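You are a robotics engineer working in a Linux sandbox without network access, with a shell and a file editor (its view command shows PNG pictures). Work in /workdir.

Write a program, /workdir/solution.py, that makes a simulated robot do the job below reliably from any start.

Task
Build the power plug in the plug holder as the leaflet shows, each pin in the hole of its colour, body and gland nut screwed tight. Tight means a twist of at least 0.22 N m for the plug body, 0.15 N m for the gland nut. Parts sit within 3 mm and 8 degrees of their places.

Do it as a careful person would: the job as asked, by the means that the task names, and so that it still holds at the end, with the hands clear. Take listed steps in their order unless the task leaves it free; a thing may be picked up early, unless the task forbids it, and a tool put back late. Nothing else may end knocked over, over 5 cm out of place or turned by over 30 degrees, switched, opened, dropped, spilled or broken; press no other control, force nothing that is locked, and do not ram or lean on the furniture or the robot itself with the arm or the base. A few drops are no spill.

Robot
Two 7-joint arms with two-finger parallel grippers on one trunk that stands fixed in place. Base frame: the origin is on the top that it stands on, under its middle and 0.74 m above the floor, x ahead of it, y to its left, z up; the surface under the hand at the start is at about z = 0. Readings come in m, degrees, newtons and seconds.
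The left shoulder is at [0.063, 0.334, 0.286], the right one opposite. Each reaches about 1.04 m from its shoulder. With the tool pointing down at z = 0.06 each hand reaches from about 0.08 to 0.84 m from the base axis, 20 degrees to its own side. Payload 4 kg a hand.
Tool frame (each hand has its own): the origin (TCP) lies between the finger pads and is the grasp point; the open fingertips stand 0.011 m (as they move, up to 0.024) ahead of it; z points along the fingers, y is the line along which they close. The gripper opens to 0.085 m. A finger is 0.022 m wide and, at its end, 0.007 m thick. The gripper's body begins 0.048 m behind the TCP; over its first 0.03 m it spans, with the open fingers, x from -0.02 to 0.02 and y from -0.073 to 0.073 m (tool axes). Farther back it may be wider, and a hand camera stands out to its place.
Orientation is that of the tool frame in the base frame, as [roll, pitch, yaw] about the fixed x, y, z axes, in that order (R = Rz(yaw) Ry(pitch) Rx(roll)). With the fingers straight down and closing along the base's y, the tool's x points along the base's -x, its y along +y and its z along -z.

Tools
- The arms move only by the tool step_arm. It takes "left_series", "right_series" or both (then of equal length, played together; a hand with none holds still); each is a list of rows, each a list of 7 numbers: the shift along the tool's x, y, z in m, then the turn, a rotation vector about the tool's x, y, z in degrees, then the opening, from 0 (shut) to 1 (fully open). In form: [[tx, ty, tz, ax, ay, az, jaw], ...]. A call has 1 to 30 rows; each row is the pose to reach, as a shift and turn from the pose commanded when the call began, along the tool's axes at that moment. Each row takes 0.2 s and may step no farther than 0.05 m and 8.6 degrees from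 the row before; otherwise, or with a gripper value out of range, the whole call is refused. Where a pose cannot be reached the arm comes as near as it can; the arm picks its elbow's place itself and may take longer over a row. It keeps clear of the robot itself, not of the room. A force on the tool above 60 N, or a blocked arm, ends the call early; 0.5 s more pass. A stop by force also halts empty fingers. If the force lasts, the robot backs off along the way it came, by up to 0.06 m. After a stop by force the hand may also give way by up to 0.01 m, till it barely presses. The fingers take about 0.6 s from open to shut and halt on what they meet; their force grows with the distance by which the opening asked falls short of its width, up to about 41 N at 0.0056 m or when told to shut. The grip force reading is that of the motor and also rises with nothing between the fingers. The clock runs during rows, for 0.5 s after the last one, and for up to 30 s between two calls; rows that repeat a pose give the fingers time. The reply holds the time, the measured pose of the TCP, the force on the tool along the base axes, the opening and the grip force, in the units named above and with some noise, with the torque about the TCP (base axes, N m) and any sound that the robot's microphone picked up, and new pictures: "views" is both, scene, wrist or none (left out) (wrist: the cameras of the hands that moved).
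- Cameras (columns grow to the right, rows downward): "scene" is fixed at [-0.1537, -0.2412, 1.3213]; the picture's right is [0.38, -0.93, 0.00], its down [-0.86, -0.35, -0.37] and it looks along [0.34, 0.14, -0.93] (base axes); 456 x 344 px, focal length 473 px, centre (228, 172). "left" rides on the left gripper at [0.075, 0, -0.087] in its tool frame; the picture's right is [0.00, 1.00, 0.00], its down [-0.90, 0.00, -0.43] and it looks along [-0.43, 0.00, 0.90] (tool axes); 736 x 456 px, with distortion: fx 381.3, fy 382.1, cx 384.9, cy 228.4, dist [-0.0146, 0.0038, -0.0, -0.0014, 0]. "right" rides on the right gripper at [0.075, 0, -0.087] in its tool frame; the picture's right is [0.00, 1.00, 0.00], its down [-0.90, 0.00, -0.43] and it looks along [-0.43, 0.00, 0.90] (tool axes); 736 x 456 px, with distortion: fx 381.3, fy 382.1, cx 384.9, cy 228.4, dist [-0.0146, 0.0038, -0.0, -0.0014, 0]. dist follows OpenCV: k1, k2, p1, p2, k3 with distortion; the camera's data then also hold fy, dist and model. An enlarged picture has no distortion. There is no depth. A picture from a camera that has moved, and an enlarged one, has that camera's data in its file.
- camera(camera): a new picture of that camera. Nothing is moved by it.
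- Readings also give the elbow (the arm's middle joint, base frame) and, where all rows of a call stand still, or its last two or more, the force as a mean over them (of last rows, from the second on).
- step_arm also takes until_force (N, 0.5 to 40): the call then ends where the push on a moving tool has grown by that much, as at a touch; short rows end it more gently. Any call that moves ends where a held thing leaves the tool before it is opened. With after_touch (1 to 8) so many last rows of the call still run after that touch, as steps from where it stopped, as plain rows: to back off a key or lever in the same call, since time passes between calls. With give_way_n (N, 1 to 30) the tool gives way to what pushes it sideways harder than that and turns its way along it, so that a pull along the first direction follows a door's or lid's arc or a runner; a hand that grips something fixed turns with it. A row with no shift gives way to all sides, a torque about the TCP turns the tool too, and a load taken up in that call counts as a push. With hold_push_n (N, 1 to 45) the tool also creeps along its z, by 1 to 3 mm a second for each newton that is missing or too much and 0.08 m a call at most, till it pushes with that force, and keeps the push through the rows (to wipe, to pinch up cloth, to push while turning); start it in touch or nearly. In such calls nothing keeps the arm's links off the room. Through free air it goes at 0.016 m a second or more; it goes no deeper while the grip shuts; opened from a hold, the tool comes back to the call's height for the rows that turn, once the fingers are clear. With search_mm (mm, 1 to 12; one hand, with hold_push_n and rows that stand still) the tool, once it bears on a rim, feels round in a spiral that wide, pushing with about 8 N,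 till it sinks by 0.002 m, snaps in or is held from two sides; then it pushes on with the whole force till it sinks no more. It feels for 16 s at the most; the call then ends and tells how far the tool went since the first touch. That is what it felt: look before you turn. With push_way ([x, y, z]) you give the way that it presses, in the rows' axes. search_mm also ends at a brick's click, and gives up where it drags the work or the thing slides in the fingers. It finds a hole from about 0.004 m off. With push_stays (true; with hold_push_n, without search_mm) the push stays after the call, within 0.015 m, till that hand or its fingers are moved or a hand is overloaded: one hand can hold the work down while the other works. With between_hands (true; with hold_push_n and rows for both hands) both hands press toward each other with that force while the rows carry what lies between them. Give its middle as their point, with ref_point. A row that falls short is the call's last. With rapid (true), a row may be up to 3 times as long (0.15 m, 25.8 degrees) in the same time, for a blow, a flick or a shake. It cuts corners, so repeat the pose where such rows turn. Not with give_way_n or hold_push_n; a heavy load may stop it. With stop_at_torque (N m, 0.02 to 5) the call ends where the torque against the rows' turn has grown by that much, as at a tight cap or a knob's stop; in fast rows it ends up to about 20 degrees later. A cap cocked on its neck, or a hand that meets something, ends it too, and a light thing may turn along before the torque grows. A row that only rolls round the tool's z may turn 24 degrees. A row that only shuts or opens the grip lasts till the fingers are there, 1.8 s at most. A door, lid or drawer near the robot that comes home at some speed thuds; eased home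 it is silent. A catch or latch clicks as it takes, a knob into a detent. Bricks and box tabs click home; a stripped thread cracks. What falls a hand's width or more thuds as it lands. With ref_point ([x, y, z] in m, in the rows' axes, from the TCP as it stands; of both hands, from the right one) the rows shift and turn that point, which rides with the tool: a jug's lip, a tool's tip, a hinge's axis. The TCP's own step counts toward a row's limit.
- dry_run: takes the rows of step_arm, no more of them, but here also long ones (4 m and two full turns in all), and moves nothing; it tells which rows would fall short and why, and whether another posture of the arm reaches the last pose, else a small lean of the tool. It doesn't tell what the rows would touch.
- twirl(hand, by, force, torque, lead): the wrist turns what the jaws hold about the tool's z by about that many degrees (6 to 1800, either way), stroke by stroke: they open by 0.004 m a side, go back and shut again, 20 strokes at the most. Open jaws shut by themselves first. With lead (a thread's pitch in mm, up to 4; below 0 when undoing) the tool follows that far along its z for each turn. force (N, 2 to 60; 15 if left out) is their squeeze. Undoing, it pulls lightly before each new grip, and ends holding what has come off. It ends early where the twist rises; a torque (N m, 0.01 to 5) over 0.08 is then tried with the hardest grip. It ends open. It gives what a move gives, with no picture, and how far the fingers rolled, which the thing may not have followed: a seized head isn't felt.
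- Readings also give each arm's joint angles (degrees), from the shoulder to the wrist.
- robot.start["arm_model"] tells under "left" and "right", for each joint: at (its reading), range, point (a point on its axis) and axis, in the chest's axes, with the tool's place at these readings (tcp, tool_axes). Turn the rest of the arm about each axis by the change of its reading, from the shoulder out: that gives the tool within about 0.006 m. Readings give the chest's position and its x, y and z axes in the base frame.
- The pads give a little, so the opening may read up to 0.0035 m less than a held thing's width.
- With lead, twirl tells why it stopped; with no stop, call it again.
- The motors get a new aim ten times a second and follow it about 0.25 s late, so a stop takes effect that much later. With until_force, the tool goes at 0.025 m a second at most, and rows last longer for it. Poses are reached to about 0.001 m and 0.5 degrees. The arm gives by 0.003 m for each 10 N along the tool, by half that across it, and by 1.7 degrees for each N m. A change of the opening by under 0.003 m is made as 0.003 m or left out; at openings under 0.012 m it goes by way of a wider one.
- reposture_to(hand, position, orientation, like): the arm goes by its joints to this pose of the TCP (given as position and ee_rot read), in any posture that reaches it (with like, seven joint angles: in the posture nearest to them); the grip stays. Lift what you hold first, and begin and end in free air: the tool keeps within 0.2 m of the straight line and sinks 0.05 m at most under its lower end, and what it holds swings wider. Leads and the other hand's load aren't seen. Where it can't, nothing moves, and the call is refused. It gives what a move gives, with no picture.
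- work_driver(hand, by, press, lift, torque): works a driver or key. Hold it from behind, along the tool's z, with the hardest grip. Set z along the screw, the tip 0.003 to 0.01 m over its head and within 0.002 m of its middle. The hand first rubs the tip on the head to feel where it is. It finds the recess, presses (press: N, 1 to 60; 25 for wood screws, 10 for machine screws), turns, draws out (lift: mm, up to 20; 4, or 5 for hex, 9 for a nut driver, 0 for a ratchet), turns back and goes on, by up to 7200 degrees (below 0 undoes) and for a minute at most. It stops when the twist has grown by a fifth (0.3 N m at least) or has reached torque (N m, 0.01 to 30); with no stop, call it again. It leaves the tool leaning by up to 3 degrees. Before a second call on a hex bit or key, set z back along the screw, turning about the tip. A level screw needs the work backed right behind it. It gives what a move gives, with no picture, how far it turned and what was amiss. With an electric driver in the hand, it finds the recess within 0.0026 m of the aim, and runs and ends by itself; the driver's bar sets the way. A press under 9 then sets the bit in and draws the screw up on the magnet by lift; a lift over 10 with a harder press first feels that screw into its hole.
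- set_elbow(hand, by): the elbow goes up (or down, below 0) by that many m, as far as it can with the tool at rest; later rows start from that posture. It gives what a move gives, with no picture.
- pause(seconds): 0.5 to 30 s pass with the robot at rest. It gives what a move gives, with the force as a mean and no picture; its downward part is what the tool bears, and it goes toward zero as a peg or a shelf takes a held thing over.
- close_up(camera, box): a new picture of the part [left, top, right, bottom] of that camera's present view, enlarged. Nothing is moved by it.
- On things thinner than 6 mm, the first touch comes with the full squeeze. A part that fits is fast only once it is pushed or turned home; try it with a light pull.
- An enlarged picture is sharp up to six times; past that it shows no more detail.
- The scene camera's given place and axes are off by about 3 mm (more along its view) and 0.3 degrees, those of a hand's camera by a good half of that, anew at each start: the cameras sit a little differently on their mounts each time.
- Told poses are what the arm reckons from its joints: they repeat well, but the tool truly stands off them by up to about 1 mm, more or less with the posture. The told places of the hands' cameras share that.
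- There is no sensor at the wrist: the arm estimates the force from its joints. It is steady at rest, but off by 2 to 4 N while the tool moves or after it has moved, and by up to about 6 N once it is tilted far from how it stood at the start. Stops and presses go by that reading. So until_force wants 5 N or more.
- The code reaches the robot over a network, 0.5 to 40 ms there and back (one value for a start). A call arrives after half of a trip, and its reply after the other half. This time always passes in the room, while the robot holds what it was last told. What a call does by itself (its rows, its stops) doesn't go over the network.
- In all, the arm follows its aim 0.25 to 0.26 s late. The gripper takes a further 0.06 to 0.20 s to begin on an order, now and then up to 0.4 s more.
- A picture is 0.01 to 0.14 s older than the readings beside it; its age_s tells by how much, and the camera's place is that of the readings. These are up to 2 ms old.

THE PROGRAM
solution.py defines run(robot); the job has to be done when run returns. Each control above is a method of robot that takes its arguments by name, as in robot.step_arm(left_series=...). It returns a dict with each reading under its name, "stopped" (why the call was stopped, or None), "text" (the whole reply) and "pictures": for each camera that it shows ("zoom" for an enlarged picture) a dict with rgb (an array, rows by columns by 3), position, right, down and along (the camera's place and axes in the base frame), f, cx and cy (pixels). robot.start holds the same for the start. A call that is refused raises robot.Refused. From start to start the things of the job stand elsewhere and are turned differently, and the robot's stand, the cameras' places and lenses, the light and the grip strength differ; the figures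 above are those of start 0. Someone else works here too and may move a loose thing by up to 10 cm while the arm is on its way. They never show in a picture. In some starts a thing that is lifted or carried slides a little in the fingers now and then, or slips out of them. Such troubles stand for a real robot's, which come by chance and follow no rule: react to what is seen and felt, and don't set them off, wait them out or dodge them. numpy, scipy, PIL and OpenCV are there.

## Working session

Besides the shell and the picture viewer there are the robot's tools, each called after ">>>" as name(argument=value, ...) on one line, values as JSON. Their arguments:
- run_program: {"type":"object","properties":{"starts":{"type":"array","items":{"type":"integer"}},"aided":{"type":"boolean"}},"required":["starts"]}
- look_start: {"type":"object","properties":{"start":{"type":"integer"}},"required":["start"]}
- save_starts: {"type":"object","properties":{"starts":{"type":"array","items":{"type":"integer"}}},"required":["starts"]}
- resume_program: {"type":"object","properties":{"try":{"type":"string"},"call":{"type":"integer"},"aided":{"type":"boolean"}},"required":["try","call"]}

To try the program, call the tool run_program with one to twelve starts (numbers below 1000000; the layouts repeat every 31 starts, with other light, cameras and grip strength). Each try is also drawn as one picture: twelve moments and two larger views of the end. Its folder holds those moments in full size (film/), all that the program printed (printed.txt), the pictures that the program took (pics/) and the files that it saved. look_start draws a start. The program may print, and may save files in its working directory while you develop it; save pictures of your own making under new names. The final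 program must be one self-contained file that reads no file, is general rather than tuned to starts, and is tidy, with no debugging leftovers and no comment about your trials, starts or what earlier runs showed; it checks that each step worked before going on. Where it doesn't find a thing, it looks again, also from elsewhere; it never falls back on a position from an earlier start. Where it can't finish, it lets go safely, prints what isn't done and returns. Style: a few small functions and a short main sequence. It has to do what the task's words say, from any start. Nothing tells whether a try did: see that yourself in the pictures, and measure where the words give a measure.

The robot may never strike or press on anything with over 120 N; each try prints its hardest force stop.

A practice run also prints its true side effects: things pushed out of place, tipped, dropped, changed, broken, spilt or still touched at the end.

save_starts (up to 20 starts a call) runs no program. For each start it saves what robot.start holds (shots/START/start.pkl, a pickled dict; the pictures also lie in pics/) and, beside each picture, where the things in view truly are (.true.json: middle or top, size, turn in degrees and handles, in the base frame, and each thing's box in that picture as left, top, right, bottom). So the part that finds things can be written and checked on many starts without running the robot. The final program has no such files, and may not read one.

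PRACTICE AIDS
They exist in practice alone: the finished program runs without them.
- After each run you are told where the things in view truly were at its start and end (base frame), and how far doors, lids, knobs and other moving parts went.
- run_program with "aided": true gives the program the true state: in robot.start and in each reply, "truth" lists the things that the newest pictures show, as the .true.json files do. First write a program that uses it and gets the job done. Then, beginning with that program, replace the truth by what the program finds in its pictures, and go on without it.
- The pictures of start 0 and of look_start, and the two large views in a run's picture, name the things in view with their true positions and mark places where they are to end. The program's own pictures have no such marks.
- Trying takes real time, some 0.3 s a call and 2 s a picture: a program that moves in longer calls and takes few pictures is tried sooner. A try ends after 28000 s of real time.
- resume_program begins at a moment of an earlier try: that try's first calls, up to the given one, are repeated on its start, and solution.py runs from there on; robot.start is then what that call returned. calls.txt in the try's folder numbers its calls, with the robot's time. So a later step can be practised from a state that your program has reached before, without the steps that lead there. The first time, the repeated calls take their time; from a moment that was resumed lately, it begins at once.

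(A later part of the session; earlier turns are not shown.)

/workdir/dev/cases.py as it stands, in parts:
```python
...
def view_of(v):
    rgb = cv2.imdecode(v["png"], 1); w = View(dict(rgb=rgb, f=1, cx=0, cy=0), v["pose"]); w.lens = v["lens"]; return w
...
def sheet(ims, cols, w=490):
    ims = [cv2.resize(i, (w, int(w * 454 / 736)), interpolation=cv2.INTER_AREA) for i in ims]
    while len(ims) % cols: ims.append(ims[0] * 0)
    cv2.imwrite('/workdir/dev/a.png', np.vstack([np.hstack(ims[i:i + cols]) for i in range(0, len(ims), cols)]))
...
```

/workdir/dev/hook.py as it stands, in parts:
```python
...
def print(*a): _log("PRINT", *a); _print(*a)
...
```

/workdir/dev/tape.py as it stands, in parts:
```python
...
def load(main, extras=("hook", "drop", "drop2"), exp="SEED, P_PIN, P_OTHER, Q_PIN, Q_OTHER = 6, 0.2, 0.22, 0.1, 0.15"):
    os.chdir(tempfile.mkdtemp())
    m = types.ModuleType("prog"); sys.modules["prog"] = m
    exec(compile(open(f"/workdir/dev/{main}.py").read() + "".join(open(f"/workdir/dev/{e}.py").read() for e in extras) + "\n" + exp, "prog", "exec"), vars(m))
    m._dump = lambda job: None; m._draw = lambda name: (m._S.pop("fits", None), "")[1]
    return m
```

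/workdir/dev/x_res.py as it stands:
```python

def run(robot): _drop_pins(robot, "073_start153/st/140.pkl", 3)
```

```bash
cd /workdir; cat src/4_room.py src/6_hand.py
```

```text
# ---------------------------------------------------------------- room to move

def corner_gap(a, b):
    """The distance from a corner, given those from its two sides; below zero inside."""
    return np.hypot(np.maximum(a, 0), np.maximum(b, 0)) + np.minimum(np.maximum(a, b), 0)


def block_gap(points, block):
    """The distance of the points from a block (half length, half width, rounding, bottom, top)."""
    length, width, rounding, bottom, top = block
    side = corner_gap(np.abs(points[..., 0]) - length, np.abs(points[..., 1]) - width) - rounding
    return corner_gap(side, np.maximum(bottom - points[..., 2], points[..., 2] - top))


def ball_gap(balls, others):
    """The least distance between two sets of balls (x, y, z, radius)."""
    balls, others = balls[..., :, None, :], others[..., None, :, :]
    return (np.linalg.norm(balls[..., :3] - others[..., :3], axis=-1) - balls[..., 3] - others[..., 3]).min((-1, -2))


def carry_balls(poses, balls):
    centres = balls[:, :3] @ poses[..., :3, :3].swapaxes(-1, -2) + poses[..., None, :3, 3]
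    return np.concatenate([centres, np.broadcast_to(balls[:, 3:], centres.shape[:-1] + (1,))], -1)


def rod(start, end, radius, count):
    return np.insert(np.linspace(start, end, count, axis=-2), 3, radius, axis=-1)


@dataclass(eq=False)
class Thing:
    name: str
    shape: Shape
    colour: str
    pose = None  # while it is not known
    mistaken = ()  # places where something else was taken for it

    centre = property(lambda self: carry(self.pose, (0, 0, self.shape.height / 2)))

    def gap(self, points):
        local = carry(inv(self.pose), points)
        return np.min([block_gap(local, block) for block in self.shape.blocks], 0)


class Bench:
    """What stands on the bench, as far as it has been seen."""
    CELL = 0.01
    GRID = np.stack(np.meshgrid(np.arange(-0.5, 1, CELL), np.arange(-1.1, 1.1, CELL), 0.0, indexing="ij"), -1)[:, :, 0]
    MAST = [(np.eye(4), (0, 0, 0.052, 0, 0.05)), (np.eye(4), (0, 0, 0.035, 0, 0.1)),
            (frame((-0.02, 0, 0)), (0.093, 0.028, 0, 0.085, 0.11)), (frame((-0.12, 0, 0)), (0.04, 0.09, 0.06, 0.8, 1.1)),
            (lift(0.1) @ turn("y", -10.5) @ frame((-0.3, 0, 0)), (0.3, 0, 0.026, 0, 0.75))]  # no arm reaches round its back
    SLOPE = ((0, 0.04), (2, 0.07), (4, 0.11), (7, 0.28))  # how high the leaning leaflet may be, so many cells behind its foot

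    def __init__(self, things):
        self.things, self.feet = things, [np.zeros(3)]
        self.floor = 0.15  # nothing is known at first, so the arms stay high
        self.seen = self.mat = np.zeros(self.GRID.shape[:2], bool)
        self.pallor = np.zeros(self.mat.shape)
        self.fence_off(self.GRID[..., 0] > 0.4, -0.45, 0.5)

    def note(self, view):
        """Add what the view shows of the mat. The bench is the stretch of mat in front of the robot."""
        pixels = view.pixels(self.GRID)
        self.seen = self.seen | (view.shows(pixels) & (sample(view.masks["mat"], pixels) > 0.9))
        self.pallor += view.shows(pixels) * sample(view.masks["light"] - view.masks["yellow"], pixels)
        patches = label(binary_opening(self.seen))[0]
        front = patches[np.linalg.norm(self.GRID - [0.2, 0, 0], axis=-1) < 0.25]
        self.mat = binary_fill_holes(self.seen & binary_dilation(patches == np.bincount(front[front > 0], minlength=1).argmax()))

    def chart(self):
        """Fence off what is not mat, now that all things on it are known."""
        across, self.floor = self.GRID[..., 1][self.mat], 0
        self.fence_off(~binary_fill_holes(self.mat | self.covered()) & (self.GRID[..., 0] > 0.3), across.min(initial=0), across.max(initial=0))

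    def fence_off(self, stock, right, left):
        """Keep the arms from the stock's cells and all behind them, from the next bench, and from the shelf at the left."""
        x, y, stock = self.GRID[..., 0], self.GRID[..., 1], np.logical_or.accumulate(stock)
        behind = [np.pad(stock, ((cells, 0), (0, 0)))[:len(stock)] for cells in range(19)]
        white = np.sum(self.pallor * (stock & ~behind[4] & (x > 0.32)), 0) > 0
        leaflet = binary_opening(white, iterations=15)
        zones = [(behind[cells], top) for cells, top in self.SLOPE]
        zones += [(stock & ~leaflet | (y < right - 0.05), 0.16), (behind[18] | (x > 0.05) & ((y < right - 0.25) | (y > left)), 2.0)]
        self.fences = [(self.CELL * (distance_transform_edt(~cells) - distance_transform_edt(cells)), top) for cells, top in zones]

    def cells(self, points):
        cell = np.round((points[..., :2] - self.GRID[0, 0, :2]) / self.CELL).astype(int)
        return tuple(np.moveaxis(np.clip(cell, 0, np.array(self.mat.shape) - 1), -1, 0))

    def others(self, ignore):
        return [thing for thing in self.things if thing.pose is not None and thing not in ignore]

    def covered(self, ignore=()):
        """The cells on which things stand, or the robot itself."""
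        gaps = [thing.gap(self.GRID + [0, 0, thing.centre[2]]) for thing in self.others(ignore)]
        return np.min(gaps + [np.linalg.norm(self.GRID - foot, axis=-1) - 0.06 for foot in self.feet], 0) < 0.012

    def room(self, points, ignore):
        """How far the mat is free round each point, but for the things to ignore."""
        return self.CELL * distance_transform_edt(self.mat & ~self.covered(ignore))[self.cells(points)]

    def detour(self, line, part):
        """The shifts that bend a line so that the part is carried round other things rather than over them."""
        share, pulls = np.linspace(0, 1, len(line))[:, None], np.array(list(itertools.product(np.arange(-3, 4) / 10, repeat=4)))[:, None]
        shifts = 3 * share * (1 - share) * (pulls[..., :2] * (1 - share) + pulls[..., 2:] * share)
        tolls = 1 + 20 * np.exp(-self.room(line + shifts, [part]) / 0.03)
        return shifts[np.sum(tolls * np.linalg.norm(np.gradient(line + shifts, axis=1), axis=2), 1).argmin()]

    def gap(self, balls, ignore=()):
        """The distance of each ball from whatever stands about, but for the things to ignore."""
        points, cells = balls[..., :3], self.cells(balls)
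        gaps = np.min([corner_gap(fence[cells], points[..., 2] - top) for fence, top in self.fences], 0)
        for pose, block in self.MAST:
            gaps = np.minimum(gaps, block_gap(carry(inv(pose), points), block))
        low = points[..., 2] - balls[..., 3] < 0.24
        near = gaps[low]
        for thing in self.others(ignore):
            near = np.minimum(near, thing.gap(points[low]))
        gaps[low] = near
        return np.minimum(gaps, points[..., 2] - self.floor) - balls[..., 3]


class Arm:
    """An arm's joints, from the robot's own model."""
    MARGINS = np.radians([4, 4, 4, 2, 4, 3, 8])

    def __init__(self, model, chest):
        self.at = np.radians(model["at"])
        self.low, self.high = np.radians(model["range"]).T + [self.MARGINS, -self.MARGINS]
        self.low[5] = np.radians(25)  # the wrist stays bent the same way
        self.points = np.array(model["point"]) + chest
        self.axes = np.array(model["axis"]) / np.linalg.norm(model["axis"], axis=1)[:, None]
        self.tool = frame(np.array(model["tcp"]) + chest, Rotation.from_matrix(np.array(model["tool_axes"]).T).as_matrix())
        self.base = self.points[0] * [1, 1, 0]
        self.column = np.vstack([rod(self.base + [0, 0, 0.02], self.base + [0, 0, 0.22], 0.05, 9),
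                                 [*self.base[:2], self.points[1, 2], 0.068], [*(self.base + [-0.05, 0, 0.03]), 0.045]])
        low, high = self.low.copy(), self.high.copy()
        low[1:3], high[2] = np.radians([-40, -25]), np.radians(25)
        self.stock = np.random.default_rng(0).uniform(low, high, (30000, 7))
        self.index = KDTree(self.traits(self.forward(self.stock)[2]))

    @staticmethod
    def traits(tools):
        return np.hstack([tools[:, :3, 3] - 0.31 * tools[:, :3, 2], 0.15 * tools[:, :3, 2], 0.08 * tools[:, :3, 0]])

    def forward(self, postures):
        """The joints' places and axes, and the tool's pose, for each posture."""
        spin, shift = np.tile(np.eye(3), (len(postures), 1, 1)), np.zeros((len(postures), 3))
        points, axes = [], []
        for point, axis, angles in zip(self.points, self.axes, (postures - self.at).T[..., None, None]):
            points.append(spin @ point + shift)
            axes.append(spin @ axis)
            cross = np.cross(np.eye(3), axis)
            spin = spin @ (np.eye(3) + np.sin(angles) * cross + (1 - np.cos(angles)) * (cross @ cross))
            shift = points[-1] - spin @ point
        tools = np.tile(np.eye(4), (len(postures), 1, 1))
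        tools[:, :3, :3], tools[:, :3, 3] = spin @ self.tool[:3, :3], spin @ self.tool[:3, 3] + shift
        return np.stack(points, 1), np.stack(axes, 1), tools

    def guesses(self, goals, count):
        """Postures with the elbow up that bring the tool near each goal."""
        return self.stock[self.index.query(self.traits(goals), count)[1]].reshape(-1, 7)

    def solve(self, goals, postures):
        """The postures near the given ones that reach the goals, and which of them do."""
        postures, left = postures.copy(), np.arange(len(goals))
        for _ in range(25):
            points, axes, tools = self.forward(postures[left])
            spins = Rotation.from_matrix(goals[left, :3, :3] @ tools[:, :3, :3].swapaxes(1, 2)).as_rotvec()
            miss = np.hstack([goals[left, :3, 3] - tools[:, :3, 3], 0.3 * spins])
            gain = np.concatenate([np.cross(axes, tools[:, None, :3, 3] - points), 0.3 * axes], 2)
            step = (gain @ np.linalg.solve(gain.swapaxes(1, 2) @ gain + 1e-4 * np.eye(6), miss[..., None]))[..., 0]
            step /= np.maximum(1, np.abs(step).max(1, keepdims=True) / 0.4)
            postures[left] = np.clip(postures[left] + step, self.low, self.high)
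            left = left[np.linalg.norm(miss, axis=1) > 5e-4]
            if not len(left):
                break
        return postures, ~np.isin(np.arange(len(goals)), left)

    def links(self, postures):
        """Balls that cover the upper arm, the forearm and the wrist; and the tool's poses."""
        points, _, tools = self.forward(postures)
        return (rod(points[:, 1], points[:, 3], 0.06, 9), rod(points[:, 3], points[:, 5], 0.055, 8)[:, 1:],
                rod(points[:, 5], tools[:, :3, 3] - 0.15 * tools[:, :3, 2], 0.048, 6)[:, 1:], tools)


# ---------------------------------------------------------------- a hand

@dataclass
class Way:
    """Tool poses in a straight run, the last of which a hand can travel to in the given posture."""
    hand: "Hand"
    poses: np.ndarray
    posture: np.ndarray
    cost: float


class Hand:
    CAMERA = frame((0.075, 0, -0.0873)) @ turn("zy", [90, -25.47])
    PARKED = np.radians([48, -27, -43, 49, 72, 108, -31])  # drawn back above its own base

    def __init__(self, robot, side, bench):
        self.robot, self.side, self.bench, self.reply = robot, side, bench, robot.start
        self.arm = Arm(robot.start["arm_model"][side], np.array(robot.start["chest position"]))
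        bench.feet.append(self.arm.base)
        self.lens = Camera(robot.start["pictures"][side], np.eye(4))
        self.aim, self.jaw = self.pose, Fingers.OPEN
        self.mount, self.mount_score = self.CAMERA, 0.3
        self.other = self.way = self.held = self.grasp = None
        self.parked = self.still = False
        self.barred, self.unreached = [], []  # tool poses and postures that are not to be planned again
        self.trail = [self.PARKED]  # the postures by which it came here
        self.chance = np.random.default_rng(0)

    pose = property(lambda self: frame(self.reading("position")) @ turn("xyz", self.reading("ee_rot")))
    posture = property(lambda self: np.radians(self.reading("joint angles")))
    opening = property(lambda self: self.reading("opening"))
    fingers = property(lambda self: [(Fingers(self.opening), self.pose)])

    def reading(self, name):
        return self.reply[f"{self.side}_{name}"]

    def astray(self):
        return np.linalg.norm((self.pose - self.aim)[:3, 3])

    # ------------------------------------------------------------ clearance

    def balls(self, posture):
        """Balls that cover the whole arm."""
        *links, tools = self.arm.links(posture[None])
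        return np.vstack([self.arm.column, *(link[0] for link in links), carry_balls(tools[0], Fingers(0.085).balls()[-16:])])

    def gaps(self, postures, balls, other, ignore=()):
        """The arm's distances from the other arm, from itself and from the room; and the tool's from the room."""
        upper, fore, wrist, tools = self.arm.links(postures)
        tool, arm = carry_balls(tools, balls), np.concatenate([upper[:, 2:], fore, wrist], 1)
        front = np.concatenate([wrist, tool], 1)
        own = np.minimum(ball_gap(front, self.arm.column), ball_gap(front[:, 2:], upper))
        apart = ball_gap(np.concatenate([arm, tool], 1), other) - 0.02
        return np.c_[apart, own, self.bench.gap(arm)], self.bench.gap(tool, ignore)

    def ways(self, runs, openings, ignore=()):
        """The best way along each run of tool poses, or None where the arm can't follow it or has no room."""
        runs, ways = np.asarray(runs), [None] * len(runs)
        if not ways:
            return ways
        if len(runs) > 300:
            return self.ways(runs[:300], openings, ignore) + self.ways(runs[300:], openings, ignore)
        balls = np.vstack([Fingers(opening).balls() for opening in openings])
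        roomy = self.bench.gap(carry_balls(runs, balls), ignore).min((1, 2)) > 0
        for pose in self.barred:
            roomy &= np.abs(runs[:, 0] - pose).max((1, 2)) > 0.05
        which = np.repeat(np.flatnonzero(roomy), 5)
        if not len(which):
            return ways
        postures, costs = self.arm.guesses(runs[roomy, 0], 5), np.zeros(len(which))
        other = self.other.balls(self.PARKED)
        for step in range(runs.shape[1]):
            postures, good = self.arm.solve(runs[which, step], postures)
            arm, tool = self.gaps(postures, balls, other, ignore)
            tight = np.c_[arm, tool + np.where(balls[:, 3] < 0.01, 0.01, 0)].min(1)
            slack = np.minimum(postures - self.arm.low, self.arm.high - postures).min(1)
            costs = np.maximum(costs, 2 * np.maximum(1 - tight / 0.02, 0) + np.maximum(1 - slack / 0.15, 0))
            for posture in self.unreached:
                good &= np.abs(postures - posture)[:, :4].max(1) > 0.3
            good &= (arm[:, 0] > -0.012) & (arm[:, 1:].min(1) > 0.002)
            which, postures, costs = which[good], postures[good], costs[good]
            if not len(which):
                return ways
        costs += 0.5 * np.abs(postures[:, 2]) + 0.04 * np.abs(postures - self.posture).sum(1)
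        for best in np.argsort(-costs):
            ways[which[best]] = Way(self, runs[which[best]], postures[best], costs[best])
        return ways

    def loaded(self):
        """Balls that cover the hand and what it holds, in the tool frame."""
        load = carry(inv(self.grasp), self.held.shape.hull[::3]) if self.held else np.zeros((0, 3))
        return np.vstack([Fingers(self.opening).balls(), np.insert(load, 3, 0.003, axis=1)])

    def clearances(self, postures):
        return np.hstack(self.gaps(postures, self.loaded(), self.other.balls(self.other.posture), [self.held]))

    def keeps_clear(self, postures, margin):
        """Whether all of the arm keeps the margin on the path, or near its ends only gains room."""
        gaps = self.clearances(postures)
        leaving, arriving = np.maximum.accumulate(gaps), np.maximum.accumulate(gaps[::-1])[::-1]
        return (gaps > np.minimum(margin, np.minimum(leaving, arriving) - 0.003)).all()

    def glide(self, way):
        """Tool poses that lead to the way over whatever stands between; a held part stays as low as it can. Or None."""
        postures, balls = np.linspace(self.posture, way.posture, 41), self.loaded()
        tools = self.arm.forward(postures)[2]
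        tools[[0, -1]] = self.aim, way.poses[-1]
        detour = self.bench.detour(tools[:, :2, 3], self.held) if self.held else 0
        for bend, margin in itertools.product((1, 0.5, 0) if self.held else [0], (0.02, 0.006)):
            path = tools.copy()
            path[:, :2, 3] += bend * detour
            run = np.cumsum([0, *np.linalg.norm(np.diff(path[:, :2, 3], axis=0), axis=1)])
            heights, left = path[:, 2, 3], np.arange(len(path))
            heights[1:-1] = 0 if self.held else np.linspace(*heights[[0, -1]], len(path))[1:-1]
            while len(left) and heights.max() < 0.6:
                left = left[self.bench.gap(carry_balls(path[left], balls), [self.held]).min(1) < margin]
                heights[left] += 0.008
            heights[:] = np.max(heights - 1.2 * np.abs(run - run[:, None]), 1)
            solved, good = self.arm.solve(path, postures)
            if not len(left) and good.all() and np.abs(np.diff(solved, axis=0)).max() < 0.5 and self.keeps_clear(solved, 0.005):
                return [*path, way.poses[-1]]
        return None

    def route(self, goal):
        """Postures that lead clear of everything from here to the goal."""
        ends = np.array([self.posture, goal])
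        raised = [self.arm.solve(lift(height) @ self.arm.forward(ends)[2], ends)[0] for height in (0.06, 0.14, 0.25)]
        straight = np.linspace(*ends, 21)
        tightest = straight[self.clearances(straight).min(1).argmin()]
        middles = np.vstack([straight[::10], 3 * [tightest], np.c_[ends[:, 0], 2 * [self.PARKED[1:]]]])
        scatter = middles + np.linspace(0.1, 0.7, 40)[:, None, None] * self.chance.normal(size=(40, *middles.shape))
        vias = np.clip(np.vstack([*raised, *scatter]), self.arm.low + 0.1, self.arm.high - 0.1)
        vias = vias[self.arm.forward(vias)[2][:, 2, 3] > 0.16]
        room = self.clearances(vias).min(1)
        for margin in (0.025, 0.008, 0):
            nodes = np.vstack([ends, self.trail[-8:], vias[room > margin + 0.01]])
            chain = shortest_chain(nodes * [3, 3, 2, 2, 1, 1, 0.5], lambda leg: self.keeps_clear(between(*nodes[leg], 0.04), margin))
            if chain:
                return nodes[chain]
        self.unreached.append(goal)
        raise Trouble(f"no clear route for the {self.side} arm")

    # ------------------------------------------------------------ moving

    def call(self, tool, **arguments):
        try:
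            self.reply = getattr(self.robot, tool)(**arguments)
        except self.robot.Refused as refusal:
            raise Refusal(f"{tool} was refused: {refusal}") from None
        stopped, self.still = self.reply["stopped"], tool == "pause"
        if stopped:
            self.aim = self.pose
        if self.held and not self.held.fills(self.opening):
            part, self.held = self.held, None
            part.slip((self.pose @ inv(self.grasp))[:3, 3])
            raise Trouble(f"the {part.name} slipped out of the fingers")
        return stopped

    def step(self, poses, **options):
        rows = [[*change[:3, 3], *rotvec(change), self.jaw / Fingers.OPEN] for change in inv(self.aim) @ poses]
        self.aim = poses[-1]
        return self.call("step_arm", views="none", **{f"{self.side}_series": rows}, **options)

    def move(self, *goals, step=0.04, rest=0, **options):
        """Go straight from goal to goal, and rest for so many rows. Tells whether the tool got there."""
        poses = np.array([*paced(np.array([self.aim, *goals]), step), *rest * goals[-1:]])
        for leg in np.array_split(poses, 1 + len(poses) // 23):
            if self.step(leg, **options) or self.astray() > 0.008:
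                self.aim = self.pose
                return False
        return True

    def feel_in(self, width):
        """Feel round so many mm wide, bearing down lightly, till the held part sinks into its place."""
        self.step(np.array(2 * [self.aim]), hold_push_n=10, search_mm=width, push_way=(-self.aim[2, :3]).tolist())
        self.aim = self.pose

    def grip(self, opening):
        if self.jaw != min(opening, Fingers.OPEN):
            self.jaw = min(opening, Fingers.OPEN)
            self.move(self.aim, rest=1)

    def let_go(self, opening):
        self.held = None
        self.grip(opening)

    def repose(self, posture, tool):
        """Go to the tool pose by the joints, or else along the path that the tool would take. Tells whether it got there."""
        angles = Rotation.from_matrix(tool[:3, :3]).as_euler("xyz", degrees=True)
        try:
            stopped = self.call("reposture_to", hand=self.side, position=tool[:3, 3].tolist(), orientation=angles.tolist(),
                                like=np.degrees(posture).tolist())
        except Refusal:
            return self.move(*self.arm.forward(between(self.posture, posture, 0.05))[2][1:-1], tool, step=0.025)
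        self.aim = self.pose if stopped else tool
        return not stopped

    def follow(self, corners, goal=None):
        """Go through the postures, in stages so short that the tool keeps to that path."""
        stages = np.vstack([np.linspace(a, b, 2 + int(np.abs(b - a)[:6].max() / 0.9))[1:] for a, b in itertools.pairwise(corners)])
        tools = self.arm.forward(stages)[2]
        self.trail.extend(corners)
        if goal is not None:
            tools[-1] = goal
        if not all(map(self.repose, stages, tools)):
            raise Trouble(f"the {self.side} arm was stopped on its way")

    def park(self):
        if not self.parked:
            self.follow(self.route(self.PARKED))
            self.parked = True

    def travel(self, way, opening=Fingers.OPEN):
        """Go to the outer end of the way. A way that can't be reached is not planned again."""
        self.other.park()
        if not self.held:
            self.grip(opening)
        path = None if self.parked else self.glide(way)
        self.parked, self.way = False, way
        try:
            if not (path and self.move(*path, step=0.025 if self.held else 0.045)):
                self.follow(self.route(way.posture), way.poses[-1])
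        except Trouble:
            self.barred.append(way.poses[0])
            raise

    # ------------------------------------------------------------ looking

    def camera(self, tool):
        return self.lens.but(pose=tool @ self.mount)

    def settle(self):
        """Come to rest, and reckon from the measured pose if the aim has strayed from it."""
        if not self.still:
            self.call("pause", seconds=0.5)
        if self.astray() > 0.0015:
            self.aim = self.pose

    def glance(self):
        """The whole picture of the hand's camera. With the fingers open, it also tells how the camera sits."""
        self.settle()
        view = View(self.robot.camera(camera=self.side)["pictures"][self.side], self.CAMERA)
        if self.opening > Fingers.OPEN - 0.001:
            score, motion = fit(view, [(Bare(Fingers(Fingers.OPEN)), np.eye(4))], view.pose, [1.5, 1.5, 2, 0.12, 0.12, 0.12])
            if score > self.mount_score:
                self.mount, self.mount_score = inv(motion) @ self.CAMERA, score
        return view.but(pose=self.pose @ self.mount)

    def look(self, shape, pose, margin=0.008):
        """An enlarged picture of a shape."""
        self.settle()
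        camera = self.camera(self.pose)
        pixels, margin = camera.pixels(carry(pose, shape.hull)), 1000 * margin / camera.pixel_size(pose[:3, 3])
        corner = np.clip(pixels.min(0) - margin, 0, camera.size - 40)
        box = np.r_[corner, np.clip(pixels.max(0) + margin, corner + 40, camera.size)].astype(int).tolist()
        return View(self.robot.close_up(camera=self.side, box=box)["pictures"]["zoom"], camera.pose)
```

```bash
cd /workdir; cat dev/ed.py dev/build.sh dev/res.sh dev/hook.py dev/cases.py; ls runs | tail -30; ls -t dev | head -20
```

```text
def sub(path, old, new):
    path = '/workdir/' + path
    s = open(path).read(); assert s.count(old) == 1, (path, old, s.count(old)); open(path, 'w').write(s.replace(old, new))
def between(path, start, end, new):
    path = '/workdir/' + path
    s = open(path).read(); assert s.count(start) == 1, (path, start, s.count(start)); a = s.index(start); b = s.index(end, a + len(start)); open(path, 'w').write(s[:a] + new + s[b:])
J, H, F, R, V, S, G = (f'src/{n}.py' for n in ('7_job', '6_hand', '5_finding', '4_room', '3_vision', '2_shapes', '1_geometry'))
cd /workdir; cat src/[1-6]*.py > dev/core.py
if [ -f src/7_job.py ]; then cat src/[1-7]*.py > dev/full.py; cat dev/full.py "$@" > solution.py; python3 -c "import solution"; fi
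# usage: res.sh run call [last part]
cd /workdir; cat > dev/x_res.py <<F

def run(robot):
    job, by = _restore(robot, "$1/st/$2.pkl")
    try:
        for part in job.parts[len(job.stack) - 1:]:
            $4
            job.build_in(part)
            if part.name == "$3": break
    except Trouble as t: print("Not done", t)
    job.withdraw(); _log("END")
F
sh dev/build.sh dev/hook.py dev/x_res.py


# ======== development hooks
import time as _time, traceback as _tb, pickle as _pk
np.set_printoptions(suppress=True, linewidth=220, precision=2)
_LOG = open("log.txt", "w"); _S = dict(t=0, n=0, calls=0, tag="", truth={}, depth=0)
def _log(*a): _LOG.write(f"{_S['t']:6.1f} #{_S['calls']:<3} " + " ".join(str(x) for x in a) + "\n"); _LOG.flush()
def _six(p): return np.r_[p[:3, 3] * 1000, rotvec(p)].round(1)
_print = print
def print(*a): _log("PRINT", *a); _print(*a)
class _Spy:
    def __init__(s, r): s.r = r; s.start = r.start; s.Refused = r.Refused; _S["o"] = r.start
    def __getattr__(s, name):
        def f(**k):
            try: o = getattr(s.r, name)(**k)
            except s.r.Refused as e:
                h = k.get("hand")
                if name == "reposture_to": _log("REFUSED", h, "from", _S["o"][h + "_joint angles"], _S["o"][h + "_position"], "to", np.round(k["like"]).tolist(), np.round(k["position"], 3).tolist(), "other", np.round(_S["o"][{"left": "right", "right": "left"}[h] + "_joint angles"]).tolist())
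                raise
            if "left_position" in o: _S["o"] = o
            _S["calls"] += 1; _S["t"] = o.get("time", _S["t"])
            tr = o.get("truth") or []
            for t in (tr["things"] if isinstance(tr, dict) else tr): _S["truth"][t["name"]] = t
            h = k.get("hand") or ("left" if "left_series" in k else "right")
            if o.get("stopped") or name == "twirl": _log("  ", name, "STOP", (o["stopped"] or "").replace("the force on the tool changed by as much as was asked", "until_force").split("; the commanded")[0][:110], np.array(o[h + "_ft_force"]), "z", o[h + "_position"][2], [l for l in o["text"].split("\n") if "rolled" in l or "strokes" in l])
            for l in o.get("text", "").split("\n"):
                if l.startswith("sound"): _log("  ", l)
            return o
        return f
def _true(name):
    key = name.replace(" pin", " contact pin")
    t = [t for n, t in _S["truth"].items() if n.endswith(key)]
    return f"true {np.array(t[0]['centre']) * 1000} yaw {wrap(t[0]['yaw'] - 90):.0f} tilt {t[0]['tilt']}" if t else ""
_fit = fit
def fit(view, pieces, pivot, spread, hiding=()):
    score, motion = _fit(view, pieces, pivot, spread, hiding)
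    _S.setdefault("fits", []).append((score, view, [(s, motion @ p) for s, p in pieces], hiding, _six(inv(pivot) @ motion @ pivot)))
    return score, motion
def _draw(name):
    fits = _S.pop("fits", []); out = []
    for view in {id(f[1]): f[1] for f in fits}.values():
        mine = [f for f in fits if f[1] is view]; f = max(mine, key=lambda f: f[0])
        im = view.rgb[:, :, ::-1].copy()
        for u in view.pixels(visible_edges(view, f[2], f[3]).mean(1)): cv2.circle(im, tuple(np.int32(u * 8)), 6, (255, 255, 0), -1, cv2.LINE_AA, 3)
        _S["n"] += 1; cv2.imwrite(f"o{_S['n']:03d}_{name.replace(' ', '_')}.jpg", im[::-1, ::-1], [1, 85])
        out.append(f"o{_S['n']} {[round(float(m[0]), 2) for m in mine]} {f[4]}")
    return " | ".join(out)
def _wrap(cls, name, tell):
    old = getattr(cls, name)
    def new(self, *a, **k):
        t0 = _time.process_time()
        try: r = old(self, *a, **k)
        except Trouble as e:
            _log(name, "TROUBLE", e, _draw(name)); raise
        _log(name, *tell(self, r, *a), f"[{_time.process_time() - t0:.1f}s]"); return r
    setattr(cls, name, new)
def _way(w): return f"{w.hand.side} lean {lean_of(w.poses[0]):.0f} yaw {np.degrees(np.arctan2(w.poses[0][1,1], w.poses[0][0,1])) - 90:.0f} cost {w.cost:.2f} at {w.poses[0][:3,3]*1000}"
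_wrap(Job, "search", lambda j, r, things, *a: [len(r), *(f"{t.name} {(t.centre*1000).round()} tilt {tilt(t.pose):.0f};" if t.pose is not None else t.name + " NONE" for t in things), _true(things[0].name) if things else "", _draw("glance")[:0], [(h.mount[:3,3]*1000-[75,0,-87.3]).round(1).tolist() for h in j.hands]])
_wrap(Job, "read_rack", lambda j, r: [_draw("rack"), [(p.name[:5], round(p.pose[1, 3] * 1000)) for p in j.parts if p.is_pin]])
_wrap(Job, "plan", lambda j, w, p: [p.name, w and _way(w)])
_wrap(Job, "sight", lambda j, r, h, p, *a: [p.name, r, _draw("sight_" + p.name), (p.centre * 1000).round(1), f"yaw {heading(p.pose):.1f} tilt {tilt(p.pose):.0f}", _true(p.name)])
_wrap(Job, "sight_held", lambda j, r, h, p: [p.name, _draw("held_" + p.name), _way(h.way), h.opening])
_wrap(Job, "sight_stack", lambda j, r, *a: [_draw("stack")])
def _absent(j, p, r):
    if not r or p is j.parts[-1] or (p.thread and not p.tight): return ""
    n = j.parts[j.parts.index(p) + 1]; f = _S["fits"][-1]; keep = list(_S["fits"])
    sc = measure(f[1], n.shape, [n.place], [1, 1, 3, 1, 1, 0.01], list(f[3]) + [(p.shape, p.pose)])[0]; _S["fits"] = keep
    def tint(q, pose, hid):
        if q.shape is CAGE: return max(stripes(f[1], x) for x in either_way(CAGE, pose))
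        px = f[1].pixels(visible_edges(f[1], [(q.shape, pose)], hid)[:, 0]); m = cv2.dilate(f[1].masks[q.colour], np.ones((9, 9)))
        return sample(m, px).mean() if len(px) else -1
    return f"tint {tint(p, p.pose, f[3]):.2f} absent {n.name[:5]} {sc:.2f} tint {tint(n, n.place, list(f[3]) + [(p.shape, p.pose)]):.2f}"
_wrap(Job, "check", lambda j, r, p, *a: [p.name, r, _absent(j, p, r), _draw("check_" + p.name), _six(inv(p.place) @ p.pose), _true(p.name)])
_wrap(Job, "press_home", lambda j, r, p: [r, _draw("press")[:0], _say(next(h for h in j.hands if not h.parked), "ring") if _S["truth"] else ""])
_wrap(Job, "draw", lambda j, r, p: [p.name, "from", (p.last_seen * 1000).round(), _way(next(h for h in j.hands if not h.parked).way)])
for _n in ("insert", "set_down", "unhook", "screw"): _wrap(Job, _n, lambda j, r, *a, _n=_n: [_draw(_n)])
_let_go = Hand.let_go
def _lg(h, o): _log("   let_go", h.held.name, "part at", _six(inv(h.held.place) @ h.pose @ inv(h.grasp)), np.array(h.reading("ft_force"))); _let_go(h, o)
Hand.let_go = _lg
_travel = Hand.travel
def _tv(h, way, *a):
    t0, c0 = _S["t"], _S.get("follows", 0)
    try: _travel(h, way, *a)
    finally: _log("   travel", h.side, "JOINTS" if _S.get("follows", 0) > c0 else "glide", h.held.name if h.held else "", f"{_S['t'] - t0:.1f}s", np.degrees(h.posture).round(), "off", np.degrees(h.posture - way.posture).round()[[0, 2, 4, 6]])
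Hand.travel = _tv
_route = Hand.route
def _rt(h, goal):
    if goal is not h.PARKED: _S["follows"] = _S.get("follows", 0) + 1
    return _route(h, goal)
Hand.route = _rt
_move = Hand.move
def _mv(h, *g, **k):
    r = _move(h, *g, **k)
    if not r and not h.reply["stopped"]: _log("SHORT", _six(inv(g[-1]) @ h.pose), h.reply["text"][:200].replace("\n", " "))
    return r
Hand.move = _mv
_feel = Hand.feel_in
def _fl(h, w):
    p = h.pose; _feel(h, w); _log("   FEEL", (h.pose - p)[:3, 3] * 1000, [l for l in h.reply["text"].split("\n") if not l.startswith(("left_", "right_", "time", "chest"))][:3])
Hand.feel_in = _fl
_run = run
def run(robot):
    try: _run(_Spy(robot))
    except Exception: _log(_tb.format_exc()); raise
    _log("END", _time.process_time())
import os as _os
def _dump(job):
    _os.makedirs("st", exist_ok=True)
    keep = lambda o, names: {n: getattr(o, n) for n in names if hasattr(o, n)}
    _pk.dump(dict(things={t.name: keep(t, ("pose", "last_seen", "fell", "upset", "verified", "on_plug", "tight")) for t in job.bench.things}, stack=[t.name for t in job.stack],
                  bench=keep(job.bench, ("floor", "seen", "mat", "pallor")),
                  hands=[{**keep(h, ("aim", "jaw", "mount", "mount_score", "parked", "grasp")), "held": h.held and h.held.name} for h in job.hands],
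                  start={k: v for k, v in job.hands[0].robot.start.items() if k in ("arm_model", "chest position")},
                  pictures={s: {**p, "rgb": np.zeros(p["rgb"].shape[:2], bool)[:, :, None]} for s, p in job.hands[0].robot.start["pictures"].items()}),
             _gz.open(f"st/{_S['calls']}.pkl", "wb"))
import gzip as _gz
def _before(name):
    old = getattr(Job, name)
    def new(self, *a, **k):
        _dump(self); _log("STATE", name, *[x.name for x in a if hasattr(x, "name")]); return old(self, *a, **k)
    setattr(Job, name, new)
for _n in ("build_in", "unhook", "find_again", "draw", "inspect"): _before(_n)
def _restore(robot, path):
    d = _pk.load(_gz.open("/workdir/runs/" + path)); spy = _Spy(robot); spy.start = {**robot.start, **d["start"], "pictures": d["pictures"]}
    job = Job(spy); by = {t.name: t for t in job.bench.things}
    for n, v in d["things"].items(): vars(by[n]).update(v)
    job.stack = [by[n] for n in d["stack"]]; vars(job.bench).update(d["bench"]); job.bench.chart()
    for h, v in zip(job.hands, d["hands"]): vars(h).update(v); h.held = by.get(v["held"])
    return job, by
def _say(hand, *names):
    hand.robot.camera(camera=hand.side)
    return " | ".join(n + " " + _true(n)[5:] for n in names)
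class _Cap(Exception): pass
_call0 = Hand.call
def _capped(h, *a, **k):
    if _S["calls"] - _S.get("since", 0) > 420: _S["since"] = _S["calls"]; raise _Cap
    return _call0(h, *a, **k)
Hand.call = _capped
_build0 = Job.build_in
def _build1(j, part):
    _S["since"] = _S["calls"]
    try: _build0(j, part)
    except _Cap: raise Trouble("practice cap") from None
Job.build_in = _build1
import sys, gzip, pickle; sys.path.insert(0, '/workdir/dev')
from full import *
import tape
np.set_printoptions(suppress=True, linewidth=200, precision=2)
def cases(run): return pickle.load(gzip.open(f'/workdir/runs/{run}/cases.pkl'))
def view_of(v):
    rgb = cv2.imdecode(v["png"], 1); w = View(dict(rgb=rgb, f=1, cx=0, cy=0), v["pose"]); w.lens = v["lens"]; return w
_jobs = {}
def setup(run, c):
    if run not in _jobs: _jobs[run] = Job(tape.Tape(run))
    job = _jobs[run]; by = {t.name: t for t in job.bench.things}; d = c["state"]
    for n, v in d["things"].items(): vars(by[n]).update(v)
    job.stack = [by[n] for n in d["stack"]]; vars(job.bench).update(d["bench"]); job.bench.chart()
    views = [view_of(v) for v in c["views"]]
    class H: pass
    h = H(); h.pose, h.opening, h.grasp = c["tool"], c["opening"], c["grasp"]; h.fingers = [(Fingers(h.opening), h.pose)]; h.look = lambda *a, **k: views[-1]
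    return job, by[c["part"]], h, views
def overlay(view, pieces, hiding=()):
    im = view.rgb[:, :, ::-1].copy()
    for u in view.pixels(visible_edges(view, pieces, hiding).mean(1)): cv2.circle(im, tuple(np.int32(u * 8)), 10, (255, 0, 255), -1, cv2.LINE_AA, 3)
    return im
def sheet(ims, cols, w=490):
    ims = [cv2.resize(i, (w, int(w * 454 / 736)), interpolation=cv2.INTER_AREA) for i in ims]
    while len(ims) % cols: ims.append(ims[0] * 0)
    cv2.imwrite('/workdir/dev/a.png', np.vstack([np.hstack(ims[i:i + cols]) for i in range(0, len(ims), cols)]))
def truth(c): return c["truth"] and (np.array(c["truth"]["centre"]) * 1000, c["truth"]["tilt"])
072_start148
073_start150
073_start151
073_start152
073_start153
073_start154
073_start155
073_start156
073_start157
073_start158
073_start159
073_start160
073_start161
074_start153
075_start161
076_start162
076_start163
076_start164
076_start165
076_start166
076_start167
076_start168
076_start169
076_start170
076_start171
076_start172
076_start173
077_start163
078_start152
079_start153
h1.txt
full.py
core.py
x_res.py
h0.txt
pins.sh
x_pins.py
t34.py
t33.py
t32.py
t31.py
a.png
t30.py
cases.py
harvest.py
tape.py
full_076.py
src_v6
exp.py
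rec.py
```

```bash
cd /workdir; cat dev/x_pins.py dev/pins.sh dev/t34.py; cat dev/h1.txt | head -40
```

```text
def _drop_pins(robot, path, seed):
    job, by = _restore(robot, path); rng = np.random.default_rng(seed); out = []; first = rng.uniform(0, 360)
    pins = [p for p in job.parts if p.is_pin]
    for i, part in enumerate(pins):
        while not any(h.held for h in job.hands): job.pick(part)
        h = next(h for h in job.hands if h.held)
        h.travel(job.placings(h, part, [h.grasp])[0])
        r, a = rng.uniform(0.018, 0.05), first + 144 * i
        now = (h.way.poses[1] @ inv(h.grasp))[:3, 3]
        h.move(frame((job.peak - now) * [1, 1, 0] + carry(turn("z", a), (r, 0, 0.005))) @ h.way.poses[1], step=0.02)
        h.robot.step_arm(views="none", **{f"{h.side}_series": 3 * [[0, 0, 0, 0, 0, 0, 0.27]]}); h.robot.pause(seconds=2); h.held = None; h.jaw = 0.023; part.pose = None
        views = []
        for yaw in (180, 60, 300):
            h = job.aim_camera(job.peak - [0, 0, 0.02], yaw, 0.22, leans=(0, 15, 30))
            v = h.look(HOLDER, job.holder.pose @ np.diag([1, 1, 3, 1]), margin=0.015)
            views.append(dict(png=cv2.imencode(".png", v.rgb)[1], lens=v.lens, pose=v.pose, tool=h.pose))
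        t = [t for n, t in _S["truth"].items() if n.endswith(part.name.replace(" pin", " contact pin"))]
        d = np.array(t[0]["centre"]) - job.peak * [1, 1, 0]
        _log("PIN", part.name, f"dropped r{1000 * r:.0f} b{wrap(a):.0f} -> r{1000 * np.hypot(*d[:2]):.0f} b{np.degrees(np.arctan2(d[1], d[0])):.0f} z{1000 * d[2]:.0f} t{t[0]['tilt']}")
        out.append(dict(part=part.name, views=views, truth=t[0], stack=[(x.name, x.pose) for x in job.stack]))
    _pk.dump(out, open("pins.pkl", "wb")); job.withdraw()
cd /workdir; printf '\ndef run(robot): _drop_pins(robot, "%s/st/%s.pkl", %s)\n' $1 $2 $3 > dev/x_res.py; sh dev/build.sh dev/hook.py dev/x_pins.py dev/x_res.py
import glob,re,numpy as np,sys
rows=[]
for f in sorted(glob.glob('/workdir/runs/%s*/log.txt'%sys.argv[1])):
    L=open(f).read().split('\n'); hold=None
    for i,l in enumerate(L):
        m=re.search(r'check shell True.*true \[([^\]]*)\]',l)
        if m: hold=np.array(m[1].split(),float)
        m=re.search(r"PRINT Trying again: the (.*) doesn't show in its place",l)
        if m and hold is not None:
            name=m[1]
            if any(f"again: the {name} doesn't show in its place" in x for x in L[:i]): continue
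            t=next((re.search(r'true \[([^\]]*)\] yaw (\S+) tilt (\d+)',x) for x in L[i+1:] if name in x and 'true [' in x),None)
            if not t: continue
            p=np.array(t[1].split(),float); d=p-hold
            ok=any(f'check {name} True' in x or (name=='ring' and 'press_home True' in x) for x in L[i:])
            if np.hypot(*d[:2])<90: rows.append((name[-3:],f.split('/')[3][:3]+'/'+f.split('/')[3][9:],l.split()[1],name,f"r{np.hypot(*d[:2]):.0f} b{np.degrees(np.arctan2(d[1],d[0])):.0f} z{p[2]:.0f} t{t[3]}","ok" if ok else "FAIL"))
            else: rows.append((name[-3:],"away",name[-3:],"ok" if ok else "FAIL"))
import collections
for r,n in sorted(collections.Counter(rows).items()): print(*r[1:], n if n>1 else "")
076_start173 End() 330 0 45
076_start172 End() 440 0 44
076_start164 End() 380 0 25
076_start166 End() 700 0 66
076_start171 End() 440 0 41
```

```bash
cd /workdir; grep -h "PIN " runs/077_start163/log.txt runs/078_start152/log.txt runs/079_start153/log.txt; cat > dev/t35.py <<'E'
from cases import *
ims=[]
for run in ("077_start163","078_start152","079_start153"):
    for c in pickle.load(open(f'/workdir/runs/{run}/pins.pkl','rb')):
        t=c["truth"]; hold=c["stack"][0][1]
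        if t["centre"][2]>0.03:
            print(run,c["part"],t)
            for v in c["views"]:
                ims.append(view_of(v).rgb[::-1,::-1,::-1].copy())
print(len(ims),ims[0].shape)
sheet(ims,3)
E
cd dev; python3 t35.py
```

```text
 289.2 #30  PIN green pin dropped r48 b-176 -> r103 b-180 z6 t87
 329.6 #56  PIN brown pin dropped r23 b-32 -> r153 b-92 z5 t86
 372.1 #82  PIN black pin dropped r48 b112 -> r98 b93 z5 t86
 412.6 #108 PIN grey pin dropped r28 b-104 -> r172 b-98 z12 t100
 453.1 #134 PIN blue pin dropped r32 b40 -> r136 b14 z5 t86
 270.6 #26  PIN green pin dropped r28 b94 -> r87 b93 z10 t81
 312.2 #52  PIN brown pin dropped r44 b-122 -> r38 b-121 z50 t16
 357.7 #78  PIN black pin dropped r21 b22 -> r105 b19 z5 t86
 398.9 #104 PIN grey pin dropped r37 b166 -> r94 b179 z5 t86
 439.7 #130 PIN blue pin dropped r41 b-50 -> r40 b-51 z51 t5
 314.5 #28  PIN green pin dropped r26 b31 -> r103 b11 z6 t87
 382.7 #58  PIN brown pin dropped r44 b175 -> r138 b58 z5 t87
 444.8 #86  PIN black pin dropped r37 b-41 -> r179 b-118 z5 t87
 500.2 #113 PIN grey pin dropped r21 b103 -> r87 b146 z5 t86
 554.5 #140 PIN blue pin dropped r32 b-113 -> r189 b-51 z5 t86
078_start152 brown pin {'name': 'brown contact pin', 'centre': [0.17, -0.058, 0.05], 'size': [0.013, 0.013, 0.083], 'yaw': -106.0, 'tilt': 16, 'foot_top_z': [0.008, 0.092]}
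078_start152 blue pin {'name': 'blue contact pin', 'centre': [0.215, -0.056, 0.051], 'size': [0.013, 0.013, 0.083], 'yaw': -63.0, 'tilt': 5, 'foot_top_z': [0.009, 0.094]}
6 (454, 736, 3)
```

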